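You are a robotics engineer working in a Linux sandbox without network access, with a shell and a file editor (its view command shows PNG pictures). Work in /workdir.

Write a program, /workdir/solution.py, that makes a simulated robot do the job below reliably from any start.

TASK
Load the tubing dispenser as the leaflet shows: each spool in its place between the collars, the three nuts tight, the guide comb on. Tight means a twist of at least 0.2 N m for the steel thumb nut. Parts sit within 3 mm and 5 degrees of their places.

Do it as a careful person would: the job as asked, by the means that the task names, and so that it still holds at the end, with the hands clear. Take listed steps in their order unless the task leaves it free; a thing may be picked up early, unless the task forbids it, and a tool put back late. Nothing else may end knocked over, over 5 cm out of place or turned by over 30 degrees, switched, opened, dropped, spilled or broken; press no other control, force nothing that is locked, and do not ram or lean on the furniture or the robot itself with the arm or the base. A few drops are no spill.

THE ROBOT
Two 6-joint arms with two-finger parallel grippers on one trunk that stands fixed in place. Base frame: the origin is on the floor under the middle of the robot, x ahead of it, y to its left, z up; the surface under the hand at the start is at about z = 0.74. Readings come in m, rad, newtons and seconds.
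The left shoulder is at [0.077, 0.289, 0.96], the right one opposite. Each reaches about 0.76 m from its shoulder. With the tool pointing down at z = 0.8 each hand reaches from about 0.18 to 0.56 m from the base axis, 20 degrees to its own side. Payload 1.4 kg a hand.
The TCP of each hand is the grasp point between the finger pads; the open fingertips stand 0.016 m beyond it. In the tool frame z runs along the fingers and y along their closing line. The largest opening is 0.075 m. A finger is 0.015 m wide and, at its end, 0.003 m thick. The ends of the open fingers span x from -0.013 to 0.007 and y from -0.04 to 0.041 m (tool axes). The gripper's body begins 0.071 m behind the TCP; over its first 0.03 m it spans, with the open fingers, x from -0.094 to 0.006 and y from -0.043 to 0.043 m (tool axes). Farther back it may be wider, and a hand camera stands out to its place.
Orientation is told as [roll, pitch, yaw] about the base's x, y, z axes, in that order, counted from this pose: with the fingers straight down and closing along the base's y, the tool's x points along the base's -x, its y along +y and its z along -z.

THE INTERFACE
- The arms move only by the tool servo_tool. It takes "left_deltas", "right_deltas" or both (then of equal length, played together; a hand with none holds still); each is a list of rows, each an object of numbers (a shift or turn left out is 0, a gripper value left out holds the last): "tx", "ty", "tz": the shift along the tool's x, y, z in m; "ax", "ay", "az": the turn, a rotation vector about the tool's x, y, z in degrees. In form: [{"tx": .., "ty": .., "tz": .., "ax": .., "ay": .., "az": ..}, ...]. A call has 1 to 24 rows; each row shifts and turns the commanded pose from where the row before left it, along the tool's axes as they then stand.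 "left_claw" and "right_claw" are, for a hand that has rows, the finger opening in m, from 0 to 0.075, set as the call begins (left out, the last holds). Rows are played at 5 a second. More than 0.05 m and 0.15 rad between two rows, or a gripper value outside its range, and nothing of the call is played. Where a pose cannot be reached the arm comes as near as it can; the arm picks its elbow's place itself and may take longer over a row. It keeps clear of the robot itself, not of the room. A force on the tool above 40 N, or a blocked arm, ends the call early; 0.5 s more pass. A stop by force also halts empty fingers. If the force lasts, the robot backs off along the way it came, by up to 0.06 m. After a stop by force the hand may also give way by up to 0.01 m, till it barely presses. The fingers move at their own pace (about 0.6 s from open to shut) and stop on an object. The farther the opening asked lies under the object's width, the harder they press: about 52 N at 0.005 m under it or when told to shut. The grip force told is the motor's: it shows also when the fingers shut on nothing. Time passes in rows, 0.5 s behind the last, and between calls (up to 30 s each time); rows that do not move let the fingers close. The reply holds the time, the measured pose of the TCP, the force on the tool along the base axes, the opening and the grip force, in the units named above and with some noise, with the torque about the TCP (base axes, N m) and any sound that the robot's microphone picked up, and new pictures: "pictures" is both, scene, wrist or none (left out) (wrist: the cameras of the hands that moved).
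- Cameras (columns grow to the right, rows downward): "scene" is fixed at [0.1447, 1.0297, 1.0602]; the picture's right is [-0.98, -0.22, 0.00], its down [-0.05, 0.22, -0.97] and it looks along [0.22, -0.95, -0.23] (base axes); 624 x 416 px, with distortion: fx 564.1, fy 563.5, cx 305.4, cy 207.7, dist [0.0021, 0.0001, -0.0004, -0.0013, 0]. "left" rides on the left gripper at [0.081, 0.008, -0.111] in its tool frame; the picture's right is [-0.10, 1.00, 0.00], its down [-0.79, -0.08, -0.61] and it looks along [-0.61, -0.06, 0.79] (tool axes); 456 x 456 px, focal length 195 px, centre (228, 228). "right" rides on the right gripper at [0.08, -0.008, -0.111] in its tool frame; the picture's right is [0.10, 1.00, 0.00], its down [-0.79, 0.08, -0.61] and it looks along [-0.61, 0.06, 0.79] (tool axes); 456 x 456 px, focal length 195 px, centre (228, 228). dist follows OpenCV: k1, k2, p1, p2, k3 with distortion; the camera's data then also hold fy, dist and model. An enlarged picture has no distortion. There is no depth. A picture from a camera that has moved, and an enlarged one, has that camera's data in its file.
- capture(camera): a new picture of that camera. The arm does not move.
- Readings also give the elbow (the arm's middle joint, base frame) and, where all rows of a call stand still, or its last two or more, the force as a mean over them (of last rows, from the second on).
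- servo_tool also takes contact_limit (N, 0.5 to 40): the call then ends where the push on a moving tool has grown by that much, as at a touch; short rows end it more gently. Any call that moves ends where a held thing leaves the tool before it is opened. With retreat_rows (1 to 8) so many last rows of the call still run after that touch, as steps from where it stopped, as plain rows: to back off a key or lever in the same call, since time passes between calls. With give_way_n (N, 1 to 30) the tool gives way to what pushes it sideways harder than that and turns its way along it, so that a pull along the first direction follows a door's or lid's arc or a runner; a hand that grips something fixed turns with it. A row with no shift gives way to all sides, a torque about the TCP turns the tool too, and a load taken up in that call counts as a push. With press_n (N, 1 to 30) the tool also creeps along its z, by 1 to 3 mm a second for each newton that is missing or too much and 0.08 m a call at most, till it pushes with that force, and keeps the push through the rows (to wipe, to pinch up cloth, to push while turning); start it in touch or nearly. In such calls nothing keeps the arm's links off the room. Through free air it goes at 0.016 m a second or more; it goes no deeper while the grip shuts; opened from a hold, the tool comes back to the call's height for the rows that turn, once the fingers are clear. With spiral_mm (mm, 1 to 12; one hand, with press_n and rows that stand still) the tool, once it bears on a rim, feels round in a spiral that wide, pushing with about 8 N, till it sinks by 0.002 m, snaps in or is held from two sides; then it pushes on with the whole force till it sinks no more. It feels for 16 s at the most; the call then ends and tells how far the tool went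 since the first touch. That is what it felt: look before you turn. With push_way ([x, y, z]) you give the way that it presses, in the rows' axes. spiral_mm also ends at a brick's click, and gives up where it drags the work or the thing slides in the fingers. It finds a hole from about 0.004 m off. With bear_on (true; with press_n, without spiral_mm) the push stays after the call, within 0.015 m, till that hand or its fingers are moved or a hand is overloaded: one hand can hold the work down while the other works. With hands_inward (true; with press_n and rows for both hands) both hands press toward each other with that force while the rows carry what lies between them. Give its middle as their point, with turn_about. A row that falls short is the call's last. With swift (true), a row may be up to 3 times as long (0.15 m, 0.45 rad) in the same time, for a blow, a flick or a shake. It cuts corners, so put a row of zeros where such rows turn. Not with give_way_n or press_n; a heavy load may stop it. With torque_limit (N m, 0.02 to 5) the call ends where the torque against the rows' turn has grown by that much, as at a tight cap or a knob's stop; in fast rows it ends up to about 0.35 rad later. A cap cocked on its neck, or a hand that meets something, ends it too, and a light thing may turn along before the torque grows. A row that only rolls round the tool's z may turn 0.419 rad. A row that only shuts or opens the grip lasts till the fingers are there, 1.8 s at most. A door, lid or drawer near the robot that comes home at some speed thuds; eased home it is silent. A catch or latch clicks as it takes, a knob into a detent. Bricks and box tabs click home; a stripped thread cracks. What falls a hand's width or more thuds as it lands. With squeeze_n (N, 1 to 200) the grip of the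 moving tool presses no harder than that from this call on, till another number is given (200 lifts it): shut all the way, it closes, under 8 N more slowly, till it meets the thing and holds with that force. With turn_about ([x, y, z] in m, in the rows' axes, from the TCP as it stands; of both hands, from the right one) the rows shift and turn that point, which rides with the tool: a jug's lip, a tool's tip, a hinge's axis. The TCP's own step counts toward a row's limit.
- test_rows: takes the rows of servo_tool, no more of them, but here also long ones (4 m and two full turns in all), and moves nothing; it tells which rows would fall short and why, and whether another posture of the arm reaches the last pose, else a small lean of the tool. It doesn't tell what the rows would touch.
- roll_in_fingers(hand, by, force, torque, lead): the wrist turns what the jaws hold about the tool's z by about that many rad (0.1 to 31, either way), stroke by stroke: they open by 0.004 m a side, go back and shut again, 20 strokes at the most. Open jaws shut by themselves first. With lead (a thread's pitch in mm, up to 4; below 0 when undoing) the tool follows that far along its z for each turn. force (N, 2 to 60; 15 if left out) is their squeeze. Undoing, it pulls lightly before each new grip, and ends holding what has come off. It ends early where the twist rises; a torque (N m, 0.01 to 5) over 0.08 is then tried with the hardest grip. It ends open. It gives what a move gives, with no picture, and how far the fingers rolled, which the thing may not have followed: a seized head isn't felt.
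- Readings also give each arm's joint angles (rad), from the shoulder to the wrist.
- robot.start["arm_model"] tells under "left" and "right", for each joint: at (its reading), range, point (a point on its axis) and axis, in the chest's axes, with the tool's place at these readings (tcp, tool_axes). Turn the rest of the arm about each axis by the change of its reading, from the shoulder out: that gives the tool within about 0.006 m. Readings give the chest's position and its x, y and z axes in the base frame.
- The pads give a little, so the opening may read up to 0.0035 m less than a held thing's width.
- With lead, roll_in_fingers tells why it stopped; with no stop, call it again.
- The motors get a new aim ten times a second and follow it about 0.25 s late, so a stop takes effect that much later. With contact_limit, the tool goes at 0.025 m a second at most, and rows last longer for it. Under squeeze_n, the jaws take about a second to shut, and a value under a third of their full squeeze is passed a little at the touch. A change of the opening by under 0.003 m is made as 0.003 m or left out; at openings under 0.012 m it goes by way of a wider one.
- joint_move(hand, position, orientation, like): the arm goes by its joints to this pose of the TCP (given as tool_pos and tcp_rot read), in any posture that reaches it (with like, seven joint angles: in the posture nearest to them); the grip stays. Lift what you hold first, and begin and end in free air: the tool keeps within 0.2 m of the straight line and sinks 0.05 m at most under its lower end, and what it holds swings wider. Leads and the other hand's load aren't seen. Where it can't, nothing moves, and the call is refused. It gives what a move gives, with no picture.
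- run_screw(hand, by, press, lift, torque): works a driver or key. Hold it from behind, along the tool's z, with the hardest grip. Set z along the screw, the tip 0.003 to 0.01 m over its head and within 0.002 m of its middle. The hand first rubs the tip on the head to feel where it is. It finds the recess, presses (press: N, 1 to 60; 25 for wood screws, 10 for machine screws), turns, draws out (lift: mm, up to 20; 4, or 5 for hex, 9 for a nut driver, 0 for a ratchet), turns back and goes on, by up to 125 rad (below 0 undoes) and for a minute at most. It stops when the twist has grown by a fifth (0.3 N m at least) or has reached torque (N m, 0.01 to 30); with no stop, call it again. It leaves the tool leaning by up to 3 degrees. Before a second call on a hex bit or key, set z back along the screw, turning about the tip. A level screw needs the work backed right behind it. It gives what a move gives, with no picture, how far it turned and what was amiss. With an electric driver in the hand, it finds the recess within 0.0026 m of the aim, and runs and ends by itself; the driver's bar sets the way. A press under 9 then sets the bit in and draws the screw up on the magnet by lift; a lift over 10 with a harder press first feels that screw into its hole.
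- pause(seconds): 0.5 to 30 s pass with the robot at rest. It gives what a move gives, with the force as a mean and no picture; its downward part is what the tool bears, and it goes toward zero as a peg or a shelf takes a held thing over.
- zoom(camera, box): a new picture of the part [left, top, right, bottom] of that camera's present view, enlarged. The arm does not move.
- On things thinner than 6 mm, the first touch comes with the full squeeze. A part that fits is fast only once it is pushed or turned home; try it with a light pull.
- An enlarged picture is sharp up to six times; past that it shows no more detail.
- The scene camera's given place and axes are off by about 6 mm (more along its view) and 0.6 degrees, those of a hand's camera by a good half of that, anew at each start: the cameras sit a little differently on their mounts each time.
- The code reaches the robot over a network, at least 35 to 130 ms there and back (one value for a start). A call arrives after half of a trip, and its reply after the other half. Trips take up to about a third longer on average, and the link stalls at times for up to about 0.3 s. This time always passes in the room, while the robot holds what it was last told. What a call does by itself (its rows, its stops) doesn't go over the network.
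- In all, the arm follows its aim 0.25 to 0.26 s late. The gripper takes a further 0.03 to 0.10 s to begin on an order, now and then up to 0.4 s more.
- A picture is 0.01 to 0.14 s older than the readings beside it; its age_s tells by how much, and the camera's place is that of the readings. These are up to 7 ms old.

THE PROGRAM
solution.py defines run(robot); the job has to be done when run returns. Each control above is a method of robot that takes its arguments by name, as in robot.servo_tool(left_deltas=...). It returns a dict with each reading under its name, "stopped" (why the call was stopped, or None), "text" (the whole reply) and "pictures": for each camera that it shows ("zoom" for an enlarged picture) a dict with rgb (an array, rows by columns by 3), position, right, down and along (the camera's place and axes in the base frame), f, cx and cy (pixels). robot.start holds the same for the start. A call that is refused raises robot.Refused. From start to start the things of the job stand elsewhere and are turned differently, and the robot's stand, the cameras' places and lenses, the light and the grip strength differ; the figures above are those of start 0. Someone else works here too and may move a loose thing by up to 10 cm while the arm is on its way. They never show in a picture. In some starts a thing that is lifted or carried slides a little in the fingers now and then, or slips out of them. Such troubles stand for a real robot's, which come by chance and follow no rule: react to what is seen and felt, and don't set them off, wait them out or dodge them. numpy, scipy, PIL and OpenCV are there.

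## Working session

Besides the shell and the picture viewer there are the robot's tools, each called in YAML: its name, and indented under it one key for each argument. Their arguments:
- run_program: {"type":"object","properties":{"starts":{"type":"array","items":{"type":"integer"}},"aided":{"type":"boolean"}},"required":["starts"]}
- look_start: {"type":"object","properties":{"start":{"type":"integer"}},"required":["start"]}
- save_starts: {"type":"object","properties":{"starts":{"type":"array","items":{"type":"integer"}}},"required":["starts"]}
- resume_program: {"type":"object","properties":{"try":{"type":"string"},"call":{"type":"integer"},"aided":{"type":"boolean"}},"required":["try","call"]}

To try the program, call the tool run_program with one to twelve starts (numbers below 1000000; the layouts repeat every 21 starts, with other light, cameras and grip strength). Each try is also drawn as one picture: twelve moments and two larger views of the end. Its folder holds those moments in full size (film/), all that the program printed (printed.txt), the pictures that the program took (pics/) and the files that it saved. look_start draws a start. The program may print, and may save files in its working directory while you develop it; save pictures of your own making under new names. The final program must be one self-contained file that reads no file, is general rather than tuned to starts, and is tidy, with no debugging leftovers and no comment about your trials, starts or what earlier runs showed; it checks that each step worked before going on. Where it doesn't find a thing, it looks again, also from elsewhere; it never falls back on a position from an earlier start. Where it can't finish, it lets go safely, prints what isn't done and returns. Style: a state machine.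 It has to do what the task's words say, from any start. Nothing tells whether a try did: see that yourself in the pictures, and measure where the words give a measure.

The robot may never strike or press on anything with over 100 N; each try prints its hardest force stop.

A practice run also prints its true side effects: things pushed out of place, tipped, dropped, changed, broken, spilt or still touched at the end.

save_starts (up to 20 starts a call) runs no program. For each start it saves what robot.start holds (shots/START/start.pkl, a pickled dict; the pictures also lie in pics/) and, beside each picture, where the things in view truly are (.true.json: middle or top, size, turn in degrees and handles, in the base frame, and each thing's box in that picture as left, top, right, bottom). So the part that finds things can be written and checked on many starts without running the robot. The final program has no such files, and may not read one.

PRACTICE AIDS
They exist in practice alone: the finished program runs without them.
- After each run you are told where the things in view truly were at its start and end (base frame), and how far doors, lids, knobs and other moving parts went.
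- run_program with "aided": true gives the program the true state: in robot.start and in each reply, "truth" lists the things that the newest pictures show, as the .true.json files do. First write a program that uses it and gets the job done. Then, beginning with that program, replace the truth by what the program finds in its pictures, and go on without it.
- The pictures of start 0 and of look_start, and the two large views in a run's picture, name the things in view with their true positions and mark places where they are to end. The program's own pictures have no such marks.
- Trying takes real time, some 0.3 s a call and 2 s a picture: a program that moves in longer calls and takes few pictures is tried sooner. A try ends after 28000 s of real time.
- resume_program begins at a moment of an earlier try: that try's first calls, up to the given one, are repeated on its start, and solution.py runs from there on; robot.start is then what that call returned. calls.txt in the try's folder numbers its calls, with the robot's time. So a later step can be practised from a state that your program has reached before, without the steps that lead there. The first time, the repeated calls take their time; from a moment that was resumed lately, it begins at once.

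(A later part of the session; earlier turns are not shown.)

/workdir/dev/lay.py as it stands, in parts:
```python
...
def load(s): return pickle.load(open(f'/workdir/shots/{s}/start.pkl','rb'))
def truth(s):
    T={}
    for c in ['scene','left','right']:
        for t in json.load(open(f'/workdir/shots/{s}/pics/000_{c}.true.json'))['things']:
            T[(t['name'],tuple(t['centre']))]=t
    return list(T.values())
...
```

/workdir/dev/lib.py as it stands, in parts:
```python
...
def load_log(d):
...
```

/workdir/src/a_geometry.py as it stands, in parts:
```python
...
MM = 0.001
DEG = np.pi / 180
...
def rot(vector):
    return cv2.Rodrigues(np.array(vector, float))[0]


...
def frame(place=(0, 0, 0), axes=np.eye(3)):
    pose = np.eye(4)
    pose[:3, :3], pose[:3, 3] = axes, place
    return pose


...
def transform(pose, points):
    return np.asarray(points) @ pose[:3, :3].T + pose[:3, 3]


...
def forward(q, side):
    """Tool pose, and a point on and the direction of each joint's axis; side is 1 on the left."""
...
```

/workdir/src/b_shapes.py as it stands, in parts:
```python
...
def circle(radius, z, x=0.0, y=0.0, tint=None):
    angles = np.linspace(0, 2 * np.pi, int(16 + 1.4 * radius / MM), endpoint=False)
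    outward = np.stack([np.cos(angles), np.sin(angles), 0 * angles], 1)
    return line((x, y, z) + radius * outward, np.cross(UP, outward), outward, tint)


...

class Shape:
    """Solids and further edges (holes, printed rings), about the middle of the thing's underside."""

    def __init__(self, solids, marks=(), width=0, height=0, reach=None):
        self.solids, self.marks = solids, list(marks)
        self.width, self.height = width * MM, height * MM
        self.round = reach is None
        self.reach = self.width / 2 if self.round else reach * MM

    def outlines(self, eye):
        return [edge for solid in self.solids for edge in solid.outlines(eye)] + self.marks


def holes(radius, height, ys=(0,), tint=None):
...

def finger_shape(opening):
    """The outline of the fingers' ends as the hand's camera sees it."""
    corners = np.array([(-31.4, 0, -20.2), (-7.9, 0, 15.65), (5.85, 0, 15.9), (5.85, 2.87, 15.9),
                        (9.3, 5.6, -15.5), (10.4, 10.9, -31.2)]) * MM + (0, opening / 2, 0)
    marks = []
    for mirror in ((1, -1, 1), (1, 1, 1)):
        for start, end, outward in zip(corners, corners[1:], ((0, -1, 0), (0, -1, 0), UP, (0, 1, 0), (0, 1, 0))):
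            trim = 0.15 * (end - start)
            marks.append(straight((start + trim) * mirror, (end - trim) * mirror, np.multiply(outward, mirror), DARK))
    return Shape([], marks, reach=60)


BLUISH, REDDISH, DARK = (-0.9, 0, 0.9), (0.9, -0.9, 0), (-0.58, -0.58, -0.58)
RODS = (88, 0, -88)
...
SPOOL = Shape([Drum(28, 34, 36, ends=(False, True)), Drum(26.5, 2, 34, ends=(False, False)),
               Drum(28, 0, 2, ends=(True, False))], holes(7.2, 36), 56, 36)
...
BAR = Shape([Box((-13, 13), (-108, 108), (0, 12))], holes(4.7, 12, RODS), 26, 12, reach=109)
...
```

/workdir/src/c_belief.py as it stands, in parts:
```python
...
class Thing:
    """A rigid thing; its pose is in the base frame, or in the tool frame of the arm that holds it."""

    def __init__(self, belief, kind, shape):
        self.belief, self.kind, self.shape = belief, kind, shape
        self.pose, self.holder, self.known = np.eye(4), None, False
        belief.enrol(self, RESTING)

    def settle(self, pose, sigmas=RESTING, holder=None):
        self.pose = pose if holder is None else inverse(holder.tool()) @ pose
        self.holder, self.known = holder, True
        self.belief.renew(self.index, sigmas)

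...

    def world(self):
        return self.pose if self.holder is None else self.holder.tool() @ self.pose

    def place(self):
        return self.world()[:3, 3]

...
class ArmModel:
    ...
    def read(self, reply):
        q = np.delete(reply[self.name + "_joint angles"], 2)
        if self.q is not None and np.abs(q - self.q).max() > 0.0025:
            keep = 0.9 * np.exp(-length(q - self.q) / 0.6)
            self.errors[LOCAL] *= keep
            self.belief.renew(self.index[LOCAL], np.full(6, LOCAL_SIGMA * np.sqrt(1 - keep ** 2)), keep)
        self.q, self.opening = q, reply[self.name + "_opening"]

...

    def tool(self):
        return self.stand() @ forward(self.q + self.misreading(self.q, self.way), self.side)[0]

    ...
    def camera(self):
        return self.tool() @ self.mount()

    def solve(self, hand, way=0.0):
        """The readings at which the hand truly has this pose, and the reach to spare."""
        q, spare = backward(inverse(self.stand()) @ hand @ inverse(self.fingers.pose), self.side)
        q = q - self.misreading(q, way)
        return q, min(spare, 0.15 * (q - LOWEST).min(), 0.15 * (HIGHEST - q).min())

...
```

View /workdir/start0/pics/000_scene.png

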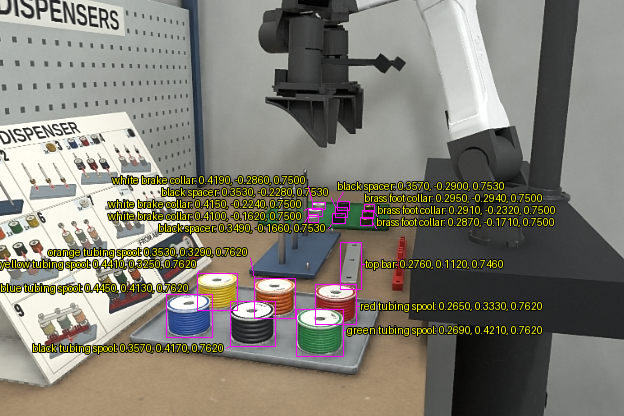

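```bash
cd /workdir && cat dev/t2.py && ls runs/010_start4 runs/010_start4/pics && cat runs/010_start4/printed.txt | head -30; python3 - <<'E'
import json,glob
for f in sorted(glob.glob('shots/0/pics/*.true.json'))[:3]:
    d=json.load(open(f)); print(f, type(d)); 
    print(json.dumps(d)[:900])
E
```

```text
import sys; sys.path.insert(0,'/workdir/dev')
from lib import *
import json
def all_truth(d,log):
    T={}
    for n,kw,r in log:
        for t in (r.get('truth') or []) if isinstance(r,dict) else []: T[(t['name'],tuple(t['centre']))]=t
    T=list(T.values())
    W=[np.array(t['centre']) for t in T if 'white' in t['name']]; S=[np.array(t['centre']) for t in T if 'spacer' in t['name']]
    T=[t for t in T if 'nut' not in t['name']]
    for w in W: T.append(dict(name='nut',centre=w+(np.mean(W,0)-np.mean(S,0)),yaw=0))
    return T
for d in sys.argv[1:]:
    log,notes=load_log(d); st=log[0][2]; T=all_truth(d,log)
    B=Belief(); arms={h:ArmModel(B,h) for h in ('left','right')}; base=Thing(B,'base',BASE)
    for h,a in arms.items():
        a.read(st); a.fingers.settle(a.tool(),[.5*MM]*3+[.2*DEG]*3,a); v=View(a,with_rgb(st['pictures'][h])); v.fit([a.fingers],[],[a.fingers])
    ims=[]; R={}
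    for i,h,q,way in notes:
        a=arms[h]; a.read(log[i-1][2]); a.way=way; v=View(a,with_rgb(log[i][2]['pictures'][h])); t0=time.time()
        if not base.known:
            c=long_candidates(v,'base')
            if c: base.settle(c[0][1],RESTING*[4,4,1,1,1,1]); print('base cand %.2f'%c[0][0],base.place(),yaw_of(base.pose)/DEG)
        if base.known:
            sc=v.fit([base],[],[base]); s='base %.2f/%d'%sc[base]
        else: continue
        for k in SHAPES:
            if k=='base': continue
            for m,p in (round_candidates if SHAPES[k].round else long_candidates)(v,k):
                dd=[(np.linalg.norm(np.array(t['centre'][:2])-p[:2,3]),t['name']) for t in T]; dm,nm=min(dd)
                ok=dm<0.02 and kind_of(nm)==k
                if k=='spool' and ok and spool_colour(v,p,[]) not in (nm.split()[0],): print('colour',nm,spool_colour(v,p,[]))
                R.setdefault(k,[]).append((m,ok,nm if dm<0.02 else '-',tuple(p[:2,3].round(3).tolist()),dm))
        print(' ',i,h,s,'%.1fs'%(time.time()-t0),end=';'); ims.append(draw(v,1)[:300])
    print('\n',d,'base',base.place()*1e3,yaw_of(base.pose)/DEG)
    for k,L in R.items():
        good={}
        for m,ok,nm,p,dm in L:
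            if ok: key=min(range(len(T)),key=lambda j:np.linalg.norm(np.array(T[j]['centre'][:2])-p)); good[key]=max(good.get(key,0),m)
        print('  ',k,'best per thing',np.array(sorted(good.values())),'err %.1f'%(1e3*np.median([l[4] for l in L if l[1]] or [0])),'false',[('%.2f'%m,nm[:8],p) for m,ok,nm,p,dm in sorted(L,reverse=True) if not ok][:2])
    save('tmp/s_%s.png'%d.split('start')[-1],ims,5)
runs/010_start4:
calls.txt
film
film.png
log.pkl
pics
printed.txt
solution.py

runs/010_start4/pics:
000_left.json
000_left.png
000_right.json
000_right.png
000_scene.json
000_scene.png
005_right.json
005_right.png
007_right.json
007_right.png
009_right.json
009_right.png
012_right.json
012_right.png
014_right.json
014_right.png
016_left.json
016_left.png
019_left.json
019_left.png
021_left.json
021_left.png
023_left.json
023_left.png
026_left.json
026_left.png
calls 23 real 22 s
shots/0/pics/000_left.true.json <class 'dict'>
{"time_s": 0.0, "things": [{"name": "brass foot collar", "centre": [0.287, -0.171, 0.75], "size": [0.026, 0.026, 0.012], "yaw": -86.0, "tilt": 0, "foot_top_z": [0.744, 0.756], "box": [25, 127, 51, 148]}, {"name": "brass foot collar", "centre": [0.291, -0.232, 0.75], "size": [0.026, 0.026, 0.012], "yaw": -86.0, "tilt": 0, "foot_top_z": [0.744, 0.756], "box": [0, 135, 15, 155]}, {"name": "brass foot collar", "centre": [0.295, -0.294, 0.75], "size": [0.026, 0.026, 0.012], "yaw": -86.0, "tilt": 0, "foot_top_z": [0.744, 0.756]}, {"name": "black tubing spool", "centre": [0.357, 0.417, 0.762], "size": [0.056, 0.056, 0.036], "yaw": -23.0, "tilt": 0, "foot_top_z": [0.744, 0.78], "box": [399, 119, 456, 163]}, {"name": "red tubing spool", "centre": [0.265, 0.333, 0.762], "size": [0.056, 0.056, 0.036], "yaw": 177.0, "tilt": 0, "foot_top_z": [0.744, 0.78], "box":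 [366, 42, 436, 102]}, {"name": "blue 
shots/0/pics/000_right.true.json <class 'dict'>
{"time_s": 0.0, "things": [{"name": "brass foot collar", "centre": [0.287, -0.171, 0.75], "size": [0.026, 0.026, 0.012], "yaw": -86.0, "tilt": 0, "foot_top_z": [0.744, 0.756], "box": [209, 115, 226, 136]}, {"name": "brass foot collar", "centre": [0.291, -0.232, 0.75], "size": [0.026, 0.026, 0.012], "yaw": -86.0, "tilt": 0, "foot_top_z": [0.744, 0.756], "box": [168, 115, 187, 135]}, {"name": "brass foot collar", "centre": [0.295, -0.294, 0.75], "size": [0.026, 0.026, 0.012], "yaw": -86.0, "tilt": 0, "foot_top_z": [0.744, 0.756], "box": [128, 115, 148, 135]}, {"name": "black tubing spool", "centre": [0.357, 0.417, 0.762], "size": [0.056, 0.056, 0.036], "yaw": -23.0, "tilt": 0, "foot_top_z": [0.744, 0.78]}, {"name": "red tubing spool", "centre": [0.265, 0.333, 0.762], "size": [0.056, 0.056, 0.036], "yaw": 177.0, "tilt": 0, "foot_top_z": [0.744, 0.78]}, {"name": "blue tubing spool", "centre"
shots/0/pics/000_scene.true.json <class 'dict'>
{"time_s": 0.0, "things": [{"name": "brass foot collar", "centre": [0.287, -0.171, 0.75], "size": [0.026, 0.026, 0.012], "yaw": -86.0, "tilt": 0, "foot_top_z": [0.744, 0.756], "box": [360, 217, 372, 225]}, {"name": "brass foot collar", "centre": [0.291, -0.232, 0.75], "size": [0.026, 0.026, 0.012], "yaw": -86.0, "tilt": 0, "foot_top_z": [0.744, 0.756], "box": [362, 210, 373, 218]}, {"name": "brass foot collar", "centre": [0.295, -0.294, 0.75], "size": [0.026, 0.026, 0.012], "yaw": -86.0, "tilt": 0, "foot_top_z": [0.744, 0.756], "box": [364, 204, 374, 211]}, {"name": "black tubing spool", "centre": [0.357, 0.417, 0.762], "size": [0.056, 0.056, 0.036], "yaw": -23.0, "tilt": 0, "foot_top_z": [0.744, 0.78], "box": [230, 301, 275, 346]}, {"name": "red tubing spool",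 "centre": [0.265, 0.333, 0.762], "size": [0.056, 0.056, 0.036], "yaw": 177.0, "tilt": 0, "foot_top_z": [0.744, 0.78], "box": [31
```

```bash
cd /workdir && python3 dev/t2.py runs/010_start4 runs/010_start7 runs/010_start8 runs/010_start19 2>&1 | cut -c1-260; cat dev/lay.py | head -50; ls tmp | head -80
```

```text
base cand 0.77 [ 0.43 -0.    0.74] -6.0
  4 right base 0.76/452 2.0s;  6 right base 0.67/563 1.4s;  8 right base 0.69/505 1.3s;  10 right base 0.56/33 1.3s;  12 right base 0.72/440 1.4s;  14 left base 0.77/509 1.3s;  16 left base 0.69/530 1.4s;  18 left base 0.71/446 1.4s;  20 left base 0.95/31 1.3s
 runs/010_start4 base [457.78  14.35 739.99] -0.8103556425757303
   brass collar best per thing [1.1  1.12 1.12] err 12.0 false [('0.38', '-', (0.728, 0.369)), ('0.35', '-', (0.713, 0.37))]
   spacer best per thing [0.83 0.83 0.88] err 11.7 false [('0.87', '-', (0.404, -0.316)), ('0.41', '-', (0.711, 0.332))]
   white collar best per thing [1.23 1.23 1.23] err 11.3 false [('1.21', '-', (0.465, -0.323)), ('1.20', '-', (0.46, -0.384))]
   spool best per thing [0.89 1.05 1.1 ] err 18.0 false [('1.08', '-', (0.504, 0.276)), ('0.96', '-', (0.416, 0.29))]
   nut best per thing [1.04 1.07 1.1 ] err 12.4 false [('0.92', '-', (0.533, -0.266)), ('0.85', '-', (0.521, -0.39))]
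   bar best per thing [0.9] err 14.7 false [('0.74', '-', (0.567, -0.052)), ('0.68', '-', (0.633, 0.413))]
   comb best per thing [] err 0.0 false [('0.80', '-', (0.3, 0.005)), ('0.79', '-', (0.3, 0.002))]
base cand 0.85 [ 0.38 -0.05  0.74] -0.0
  4 right base 0.74/570 1.5s;  6 right base 0.68/493 1.2s;  8 right base 0.85/160 1.3s;  10 right base 0.00/0 1.3s;  12 right base 0.74/398 1.4s;  14 left base 0.66/569 1.4s;  16 left base 0.46/516 1.4s;  18 left base 0.76/173 1.4s;colour blue tubing spool Non
  20 left base 0.00/0 1.4s;colour green tubing spool None
  22 left base 0.69/240 1.4s;
 runs/010_start7 base [407.89 -27.55 740.  ] 0.06290774470404281
   brass collar best per thing [1.09 1.1  1.14] err 17.2 false [('0.39', '-', (0.656, 0.259)), ('0.36', 'yellow t', (0.474, 0.224))]
   spacer best per thing [0.88 0.9  0.9 ] err 12.6 false [('0.58', '-', (0.801, 0.344)), ('0.41', '-', (0.806, 0.384))]
   white collar best per thing [1.22 1.23 1.23] err 13.7 false [('1.06', '-', (0.52, -0.369)), ('0.38', '-', (0.783, 0.324))]
   spool best per thing [0.54 0.74 0.78 0.91 1.02 1.14] err 9.8 false [('0.29', '-', (0.775, 0.171)), ('0.24', '-', (0.711, 0.065))]
   nut best per thing [1.01 1.04 1.09] err 12.1 false [('0.64', 'white br', (0.518, -0.25)), ('0.62', 'white br', (0.519, -0.311))]
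   bar best per thing [0.84] err 12.3 false [('0.78', '-', (0.608, 0.075)), ('0.76', '-', (0.605, 0.077))]
   comb best per thing [] err 0.0 false [('0.41', '-', (0.22, 0.025)), ('0.36', '-', (0.215, 0.02))]
base cand 0.72 [0.47 0.02 0.74] 2.0
  4 right base 0.69/464 1.6s;  6 right base 0.73/570 1.4s;  8 right base 0.69/565 1.4s;  10 right base 0.69/69 1.2s;  12 right base 0.71/412 1.3s;  14 left base 0.79/423 1.3s;  16 left base 0.75/497 1.3s;  18 left base 0.74/566 1.3s;  20 left base 0.92/183 1.3
 runs/010_start8 base [487.37  22.31 740.  ] 0.517927387036845
   brass collar best per thing [0.96 1.14 1.14] err 3.8 false [('0.46', '-', (0.789, 0.354)), ('0.42', '-', (0.795, 0.379))]
   spacer best per thing [0.83 0.84 0.86] err 3.6 false [('0.39', '-', (0.77, 0.317)), ('0.34', '-', (0.729, 0.137))]
   white collar best per thing [1.22 1.24 1.24] err 4.5 false [('0.39', '-', (0.659, 0.161)), ('0.36', '-', (0.659, 0.162))]
   spool best per thing [0.82 0.82 0.83 0.95 1.04 1.06] err 8.2 false [('0.73', '-', (0.53, 0.434)), ('0.26', '-', (0.808, 0.191))]
   nut best per thing [0.96 1.06 1.14] err 4.3 false [('0.63', 'white br', (0.543, -0.36)), ('0.63', 'white br', (0.526, -0.306))]
   bar best per thing [0.91] err 2.9 false [('0.79', '-', (0.7, 0.218)), ('0.71', '-', (0.461, 0.272))]
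   comb best per thing [] err 0.0 false [('0.87', '-', (0.37, 0.088)), ('0.86', '-', (0.37, 0.088))]
base cand 0.58 [0.5  0.15 0.74] -2.0
  4 right base 0.81/238 1.5s;  6 right base 0.62/480 1.3s;  8 right base 0.56/553 1.2s;  10 right base 0.00/0 1.2s;  12 right base 0.62/268 1.3s;  14 left base 0.82/565 1.3s;  16 left base 0.82/478 1.3s;  18 left base 0.71/485 1.3s;  20 left base 0.77/446 1.3s
 runs/010_start19 base [493.79 170.3  740.  ] -0.4163711501386463
   brass collar best per thing [1.13 1.14 1.14] err 3.9 false [('0.35', '-', (0.81, 0.527)), ('0.33', '-', (0.585, 0.452))]
   spacer best per thing [0.84 0.85 0.86] err 4.7 false [('0.36', '-', (0.741, 0.29)), ('0.36', '-', (0.476, 0.53))]
   white collar best per thing [1.22 1.23 1.25] err 4.9 false [('0.55', '-', (0.411, 0.334)), ('0.51', '-', (0.368, 0.146))]
   spool best per thing [0.65 0.7  0.78 0.84 0.85 1.08] err 4.9 false [('0.75', '-', (0.493, 0.467)), ('0.75', '-', (0.414, 0.487))]
   nut best per thing [1.01 1.01 1.03] err 4.6 false [('0.64', 'white br', (0.565, -0.056)), ('0.64', 'white br', (0.573, -0.068))]
   bar best per thing [0.89] err 9.5 false [('0.80', '-', (0.71, 0.345)), ('0.70', '-', (0.71, 0.342))]
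   comb best per thing [] err 0.0 false [('0.85', '-', (0.294, 0.109)), ('0.76', '-', (0.295, 0.112))]
import pickle, numpy as np, cv2, json
def load(s): return pickle.load(open(f'/workdir/shots/{s}/start.pkl','rb'))
def truth(s):
    T={}
    for c in ['scene','left','right']:
        for t in json.load(open(f'/workdir/shots/{s}/pics/000_{c}.true.json'))['things']:
            T[(t['name'],tuple(t['centre']))]=t
    return list(T.values())
def ortho(pic,z,x0=0.1,x1=0.85,y0=-0.55,y1=0.65,res=0.002):
    xs=np.arange(x1,x0,-res); ys=np.arange(y1,y0,-res)
    X,Y=np.meshgrid(xs,ys,indexing='ij')
    P=np.stack([X,Y,np.full_like(X,z)],-1)-pic['position']
    d=P@pic['along']
    u=pic['cx']+pic['f']*(P@pic['right'])/d; v=pic['cy']+pic['f']*(P@pic['down'])/d
    u[d<0.01]=-10
    return cv2.remap(pic['rgb'],u.astype(np.float32),v.astype(np.float32),cv2.INTER_LINEAR),X,Y
if __name__=='__main__':
    from PIL import Image
    W=Image.new('RGB',(600*3,375*4))
    W2=Image.new('RGB',(600*3,375*4))
    out={}
    for s in range(20):
        d=load(s)
        im,X,Y=ortho(d['pictures']['scene'],0.752)
        hsv=cv2.cvtColor(im,cv2.COLOR_RGB2HSV)
        m=((hsv[...,0]>95)&(hsv[...,0]<120)&(hsv[...,1]>70)&(np.abs(Y-0.05)<0.3)).astype(np.uint8)
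        m=cv2.morphologyEx(m,cv2.MORPH_CLOSE,np.ones((11,11),np.uint8))
        n,l,st,c=cv2.connectedComponentsWithStats(m)
        k=1+np.argmax(st[1:,4])
        pts=np.stack([X[l==k],Y[l==k]],1).astype(np.float32)
        (cx,cy),(a,b),ang=cv2.minAreaRect(pts)
        if a>b: ang+=90; a,b=b,a
        ang=(ang+90)%180-90
        m=((im[...,0].astype(int)>2*im[...,1].astype(int))&(im[...,0]>60)&(np.abs(Y-0.0)<0.25)).astype(np.uint8)
        n,l,st,c=cv2.connectedComponentsWithStats(m)
        k=1+np.argmax(st[1:,4])
        print(s,'base %.3f %.3f  %.3f x %.3f  yaw %.1f'%(cx,cy,a,b,ang),' comb %.3f %.3f'%(X[l==k].mean(),Y[l==k].mean()))
        out[s]=(cx,cy,ang,X[l==k].mean(),Y[l==k].mean())
        (W if s<10 else W2).paste(Image.fromarray(im),((s%10%3)*600,(s%10//3)*375))
    W.save('tmp/o1.png'); W2.save('tmp/o2.png')
    pickle.dump(out,open('tmp/bases.pkl','wb'))
006_start0_fit.pkl
006_start16_fit.pkl
bases.pkl
f_006_start0_00.png
f_006_start0_01.png
f_006_start0_02.png
f_006_start0_03.png
f_006_start0_04.png
f_006_start0_05.png
f_006_start0_06.png
f_006_start0_07.png
f_006_start0_08.png
f_006_start0_09.png
f_006_start0_10.png
f_006_start0_11.png
f_006_start0_12.png
f_006_start0_13.png
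f_006_start0_14.png
f_006_start0_15.png
f_006_start0_16.png
f_006_start0_17.png
f_006_start0_18.png
f_006_start0_19.png
f_006_start0_20.png
f_006_start0_21.png
f_006_start0_22.png
f_006_start0_23.png
f_006_start0_24.png
f_006_start0_25.png
f_006_start0_26.png
f_006_start0_27.png
f_006_start0_28.png
f_006_start0_29.png
f_006_start0_30.png
f_006_start0_31.png
f_006_start0_32.png
f_006_start0_33.png
f_006_start0_34.png
f_006_start0_35.png
f_006_start0_36.png
f_006_start0_37.png
f_006_start0_38.png
f_006_start0_39.png
f_006_start0_40.png
f_006_start0_41.png
f_006_start0_42.png
f_006_start0_43.png
f_006_start0_44.png
f_006_start0_45.png
f_006_start0_46.png
f_006_start0_47.png
f_006_start0_48.png
f_006_start0_49.png
f_006_start0_50.png
f_006_start0_51.png
f_006_start0_52.png
f_006_start0_53.png
f_006_start0_54.png
f_006_start0_55.png
f_006_start0_56.png
f_006_start0_57.png
f_006_start0_58.png
f_006_start0_59.png
f_006_start0_60.png
f_006_start0_61.png
f_006_start0_62.png
f_006_start0_63.png
f_006_start0_64.png
f_006_start0_65.png
f_006_start0_66.png
f_006_start0_67.png
f_006_start0_68.png
f_006_start0_69.png
f_006_start0_70.png
f_006_start0_71.png
f_006_start16_00.png
f_006_start16_01.png
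f_006_start16_02.png
f_006_start16_03.png
f_006_start16_04.png
```

```bash
cd /workdir && python3 - <<'E'
import sys; sys.path.insert(0,'dev')
import lay, pickle, numpy as np
B=pickle.load(open('tmp/bases.pkl','rb'))
for s in range(20):
    T=lay.truth(s)
    def m(k):
        L=[t for t in T if k in t['name']]
        if not L: return '   --        '
        c=np.mean([t['centre'] for t in L],0); return '(%.2f,%5.2f)%d'%(c[0],c[1],len(L))
    bar=[t for t in T if 'bar' in t['name']]
    sp=np.array([t['centre'] for t in T if 'spool' in t['name']])
    print(s,'plate(%.2f,%5.2f)'%B[s][:2],'comb(%.2f,%5.2f)'%B[s][3:],'bar',m('bar'),'%4.0f'%bar[0]['yaw'] if bar else '','brass',m('brass'),'white',m('white'),'spools x%.2f-%.2f y%.2f-%.2f'%(sp[:,0].min(),sp[:,0].max(),sp[:,1].min(),sp[:,1].max()))
E
```

```text
0 plate(0.37, 0.08) comb(0.19, 0.10) bar (0.28, 0.11)1   95 brass (0.29,-0.23)3 white (0.41,-0.22)3 spools x0.27-0.45 y0.33-0.42
1 plate(0.44, 0.07) comb(0.24, 0.06) bar (0.28, 0.06)1  -86 brass (0.38,-0.20)3 white (0.50,-0.22)3 spools x0.31-0.51 y0.30-0.45
2 plate(0.53, 0.05) comb(0.43, 0.08) bar (0.68,-0.07)1   89 brass (0.39,-0.28)3 white (0.51,-0.31)3 spools x0.44-0.62 y0.27-0.36
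3 plate(0.41, 0.20) comb(0.22, 0.12) bar (0.34, 0.15)1  -89 brass (0.44,-0.17)3 white (0.56,-0.14)3 spools x0.34-0.52 y0.39-0.51
4 plate(0.42, 0.03) comb(0.28, 0.01) bar (0.56,-0.03)1  -80 brass (0.36,-0.31)3 white (0.48,-0.31)3 spools x0.31-0.50 y0.29-0.40
5 plate(0.52, 0.05) comb(0.34, 0.01) bar (0.42, 0.04)1   78 brass (0.43,-0.31)3 white (0.55,-0.29)3 spools x0.44-0.63 y0.31-0.43
6 plate(0.47, 0.14) comb(0.28, 0.12) bar (0.36, 0.06)1  -98 brass (0.46,-0.16)3 white (0.59,-0.16)3 spools x0.39-0.58 y0.37-0.49
7 plate(0.39,-0.10) comb(0.21, 0.01) bar (0.27,-0.06)1  -99 brass (0.38,-0.32)3 white (0.50,-0.32)3 spools x0.28-0.46 y0.23-0.32
8 plate(0.47, 0.03) comb(0.37, 0.09) bar (0.66, 0.07)1   86 brass (0.41,-0.34)3 white (0.53,-0.31)3 spools x0.38-0.57 y0.30-0.43
9 plate(0.52, 0.11) comb(0.33, 0.06) bar (0.42, 0.11)1  -95 brass (0.48,-0.19)3 white (0.60,-0.23)3 spools x0.38-0.57 y0.34-0.46
10 plate(0.43, 0.05) comb(0.25, 0.13) bar (0.32,-0.03)1  101 brass (0.44,-0.28)3 white (0.56,-0.33)3 spools x0.28-0.45 y0.29-0.38
11 plate(0.52, 0.04) comb(0.32, 0.08) bar (0.42,-0.02)1  -80 brass (0.43,-0.27)3 white (0.55,-0.28)3 spools x0.45-0.64 y0.30-0.40
12 plate(0.48, 0.07) comb(0.29, 0.07) bar (0.35, 0.06)1  -88 brass (0.48,-0.28)3 white (0.59,-0.24)3 spools x0.35-0.54 y0.28-0.38
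13 plate(0.48, 0.08) comb(0.30, 0.08) bar (0.37, 0.07)1  -88 brass (0.38,-0.20)3 white (0.51,-0.23)3 spools x0.37-0.55 y0.28-0.39
14 plate(0.53, 0.08) comb(0.36, 0.08) bar (0.42, 0.11)1   92 brass (0.51,-0.27)3 white (0.63,-0.26)3 spools x0.41-0.59 y0.32-0.42
15 plate(0.38, 0.15) comb(0.20, 0.05) bar (0.26, 0.07)1   82 brass (0.36,-0.24)3 white (0.48,-0.20)3 spools x0.24-0.43 y0.36-0.48
16 plate(0.58,-0.01) comb(0.42, 0.01) bar (0.47, 0.02)1  -96 brass (0.46,-0.33)3 white (0.58,-0.27)3 spools x0.49-0.68 y0.29-0.40
17 plate(0.48, 0.02) comb(0.30, 0.05) bar (0.36, 0.07)1  -96 brass (0.45,-0.33)3 white (0.57,-0.31)3 spools x0.34-0.53 y0.27-0.39
18 plate(0.53, 0.03) comb(0.36, 0.06) bar (0.43,-0.00)1  -95 brass (0.39,-0.26)3 white (0.51,-0.27)3 spools x0.41-0.61 y0.28-0.43
19 plate(0.48, 0.19) comb(0.29, 0.12) bar (0.37, 0.24)1 -100 brass (0.45,-0.13)3 white (0.57,-0.12)3 spools x0.38-0.57 y0.44-0.57
```

View /workdir/tmp/s_8.png

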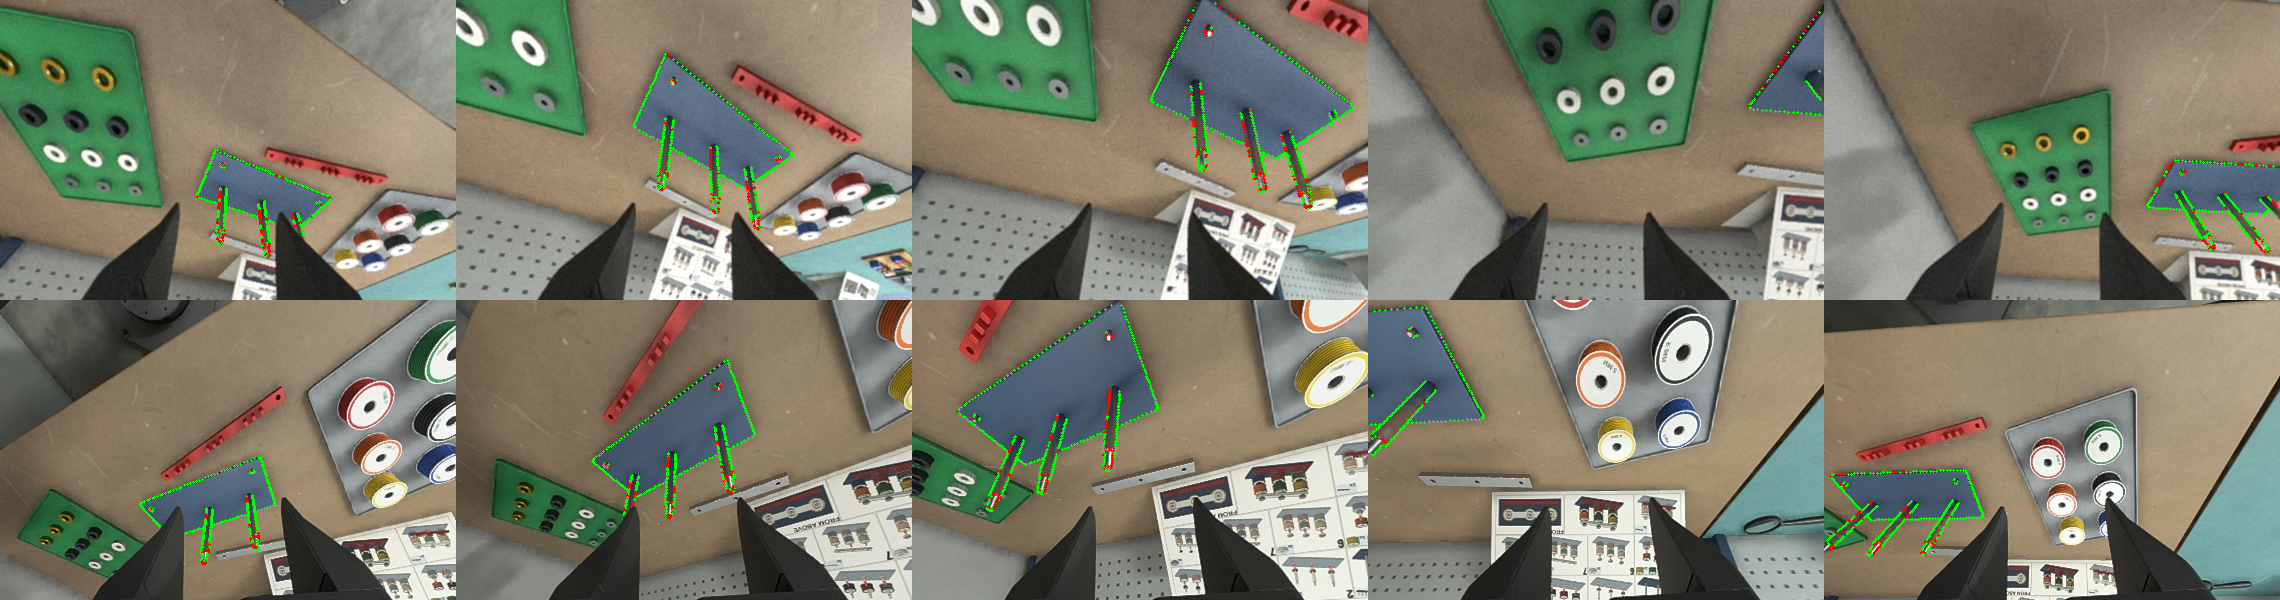

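```bash
cd /workdir && python3 - <<'E'
import sys; sys.path.insert(0,'dev')
from lib import *
log,notes=load_log('runs/010_start8')
np.set_printoptions(precision=5)
for n,kw,r in log[3:14]:
    if 'right_tool_pos' in r:
        q=np.delete(r['right_joint angles'],2)
        print(n,r['right_joint angles'],r['right_tool_pos'],((forward(q,-1)[0][:3,3]-r['right_tool_pos'])*1e3).round(2),r['clock'],r['right_force'])
print(log[3][2].keys()); print(log[3][2]['text'][:900])
print(log[4][2]['pictures'])
E
```

```text
servo_tool [0.569, 0.265, 0.0, 1.515, 1.157, 1.607, 0.216] [0.3514, -0.1094, 0.9781] [ 0.03 -0.19  0.27] 6.2 [-1.7, -1.7, -0.7]
servo_tool [0.555, 0.361, 0.0, 1.428, 0.929, 1.578, 0.031] [0.4204, -0.0759, 0.9753] [ 0.01 -0.45  0.13] 8.0 [0.4, 0.6, 0.3]
servo_tool [0.368, 0.384, 0.0, 1.447, 0.787, 1.578, 0.014] [0.4833, -0.1373, 0.9697] [-0.25 -0.21 -0.03] 9.8 [-4.5, -1.3, -1.4]
servo_tool [-0.054, 0.394, 0.0, 1.4, 0.899, 1.55, -0.047] [0.4977, -0.322, 0.972] [-0.05 -0.26  0.51] 12.4 [-1.7, 0.0, -0.8]
servo_tool [-0.077, 0.068, 0.0, 1.744, 1.124, 1.562, -0.068] [0.3554, -0.3239, 0.9787] [-0.07 -0.41  0.24] 14.5 [1.8, 0.7, 0.7]
servo_tool [-0.077, 0.068, 0.0, 1.745, 1.124, 1.562, -0.068] [0.3553, -0.3239, 0.9786] [-0.22 -0.39  0.08] 17.1 [0.9, -0.2, 1.7]
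dict_keys(['stopped', 'text', 'clock', 'left_tool_pos', 'left_tcp_rot', 'left_force', 'left_moment', 'left_opening', 'left_grip_force', 'left_joint angles', 'left_elbow', 'right_tool_pos', 'right_tcp_rot', 'right_force', 'right_moment', 'right_opening', 'right_grip_force', 'right_joint angles', 'right_elbow', "right joints allow a turn about the tool's z of", 'chest position', 'chest axes', 'truth', 'pictures'])
clock: 6.2
left_tool_pos: [0.3575, 0.3225, 0.9788]
left_tcp_rot: [0.005, -0.214, -0.002]
left_force: [-2.3, -0.3, -0.1]
left_moment: [-0.02, 0.01, 0.0]
left_opening: 0.0749
left_grip_force: 0.0
left_joint angles: [-0.07, 0.066, 0.0, 1.745, 1.114, 1.562, -0.07]
left_elbow: [0.0979, 0.303, 1.223]
right_tool_pos: [0.3514, -0.1094, 0.9781]
right_tcp_rot: [0.009, -0.208, 0.349]
right_force: [-1.7, -1.7, -0.7]
right_moment: [0.03, -0.02, 0.06]
right_opening: 0.0749
right_grip_force: 0.0
right_joint angles: [0.569, 0.265, 0.0, 1.515, 1.157, 1.607, 0.216]
right_elbow: [0.1351, -0.2521, 1.2149]
right joints allow a turn about the tool's z of: [1.92, -2.269]
chest position: [0.0001, 0.0, 0.9601]
chest axes: [[1.0, 0.0, 0.0], [0.0, 1.0, 0.0], [0.0, 0.0, 1.0]]
{'right': {'position': array([ 0.2587, -0.1524,  1.0689]), 'right': array([-0.4319,  0.9019, -0.0108]), 'down': array([0.5816, 0.2877, 0.7608]), 'along': array([ 0.6893,  0.3224, -0.6488]), 'f': 195.4, 'cx': 228.0, 'cy': 228.0, 'age_s': 0.028, 'file': 'runs/010_start8/pics/005_right.png'}}
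```

```bash
cd /workdir && python3 - <<'E'
import re
def sub(path, old, new, count=1):
    s=open(path).read(); assert old in s, (path, old); open(path,'w').write(s.replace(old,new,count))
# shapes: skins and the hand
sub('src/b_shapes.py','''        self.reach = self.width / 2 if self.round else reach * MM
''','''        self.reach = self.width / 2 if self.round else reach * MM
        if self.round:
            self.skin = np.vstack([circle(self.reach, z)[::2, :3] for z in (0, self.height / 2, self.height)])
        else:
            self.skin = lattice((-width / 2, width / 2), (-reach, reach), (0, height))
''')
sub('src/b_shapes.py','''class Shape:''','''def lattice(*spans):
    """Points on the faces of a box whose spans are given in mm."""
    ticks = [np.linspace(low, high, int((high - low) / 8) + 2) for low, high in spans]
    points = np.stack(np.meshgrid(*ticks), -1).reshape(-1, 3)
    return points[((points == points.min(0)) | (points == points.max(0))).any(1)] * MM


class Shape:''')
sub('src/b_shapes.py','''def finger_shape(opening):''','''def finger_skin(opening):
    """Points on the fingers in the tool's frame."""
    return np.array([(x, sign * (opening / 2 / MM + y), z) for z in np.linspace(-56, 16, 10)
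                     for x in np.linspace(0.66 * z - 18.2, 7.7 - 0.11 * z, 3 + int((16 - z) / 10))
                     for y in (0, max(4.3 - 0.09 * z, -0.7 - 0.42 * z)) for sign in (-1, 1)]) * MM


def finger_shape(opening):''')
sub('src/b_shapes.py','''BLUISH, REDDISH''','''BODY_SKIN = np.vstack([lattice((-96, 12), (-48, 48), (-105, -58)), lattice((-78, -10), (-34, 34), (-200, -105))[::2],
                       lattice((12, 66), (-10, 10), (-120, -104)),
                       transform(frame((0.081, 0, -0.11), rot((0, -38 * DEG, 0))), lattice((-15, 15), (-24, 24), (-18, 12)))])
BLUISH, REDDISH''')
# belief: any holder
s=open('src/c_belief.py').read()
s=s.replace('"""A rigid thing; its pose is in the base frame, or in the tool frame of the arm that holds it."""','"""A rigid thing; its pose is told in the robot\'s frame, or in that of the arm or thing that holds it."""')
s=s.replace('holder.tool()','holder.world()').replace('def tool(self)','def world(self)').replace('self.tool()','self.world()')
s=s.replace('''        q = np.delete(reply[self.name + "_joint angles"], 2)
''','''        q = np.delete(reply[self.name + "_joint angles"], 2)
        pose, points, axes = forward(q, self.side)
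        levers = np.cross(axes, pose[:3, 3] - points)
        q += levers @ np.linalg.solve(levers.T @ levers + 0.01 * np.eye(3), reply[self.name + "_tool_pos"] - pose[:3, 3])
''')
open('src/c_belief.py','w').write(s)
for f in ('src/e_motion.py','dev/t2.py','dev/t1.py'):
    s=open(f).read().replace('.tool()','.world()'); open(f,'w').write(s)
E
python3 - <<'E'
import sys; sys.path.insert(0,'/workdir/dev')
from lib import *
print(len(BODY_SKIN),len(finger_skin(0.05)),len(BAR.skin),len(SPOOL.skin))
import glob
# systematic mismatch between FK and tool_pos
D={1:[],-1:[]}
for d in glob.glob('/workdir/runs/010_start*')+['/workdir/runs/009_start16']:
    log,notes=load_log(d)
    for n,kw,r in log:
        for h,sd in (('left',1),('right',-1)):
            if isinstance(r,dict) and h+'_tool_pos' in r:
                q=np.delete(r[h+'_joint angles'],2); D[sd].append((forward(q,sd)[0][:3,3]-r[h+'_tool_pos'])*1e3)
    print(d,np.mean(D[1],0),np.std(D[1],0),np.mean(D[-1],0),np.std(D[-1],0),log[0][2]['chest position']); D={1:[],-1:[]}
E
```

```text
1238 248 354 84
/workdir/runs/010_start7 [ 0.07  0.01 -0.  ] [0.23 0.21 0.2 ] [-0.09 -0.01 -0.04] [0.24 0.19 0.26] [-0.0001, 0.0, 0.9599]
/workdir/runs/010_start4 [ 0.02 -0.    0.05] [0.22 0.23 0.23] [ 0.05  0.03 -0.08] [0.21 0.21 0.26] [-0.0001, 0.0001, 0.9599]
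/workdir/runs/010_start19 [ 0.08  0.   -0.  ] [0.19 0.17 0.26] [ 0.02  0.01 -0.05] [0.24 0.34 0.21] [0.0, 0.0001, 0.96]
/workdir/runs/010_start2 [0.04 0.04 0.12] [0.27 0.27 0.32] [-0.06  0.02  0.13] [0.18 0.22 0.28] [0.0002, -0.0, 0.9601]
/workdir/runs/010_start0 [0.11 0.   0.1 ] [0.26 0.23 0.32] [0.06 0.02 0.13] [0.26 0.15 0.35] [0.0001, 0.0001, 0.9599]
/workdir/runs/010_start8 [ 0.01 -0.1   0.14] [0.2  0.26 0.3 ] [ 0.06 -0.22  0.11] [0.31 0.16 0.18] [0.0001, 0.0, 0.9601]
/workdir/runs/009_start16 [ 0.09 -0.07 -0.05] [0.26 0.25 0.28] [ 0.08 -0.03  0.09] [0.13 0.22 0.3 ] [-0.0001, -0.0001, 0.9598]
```

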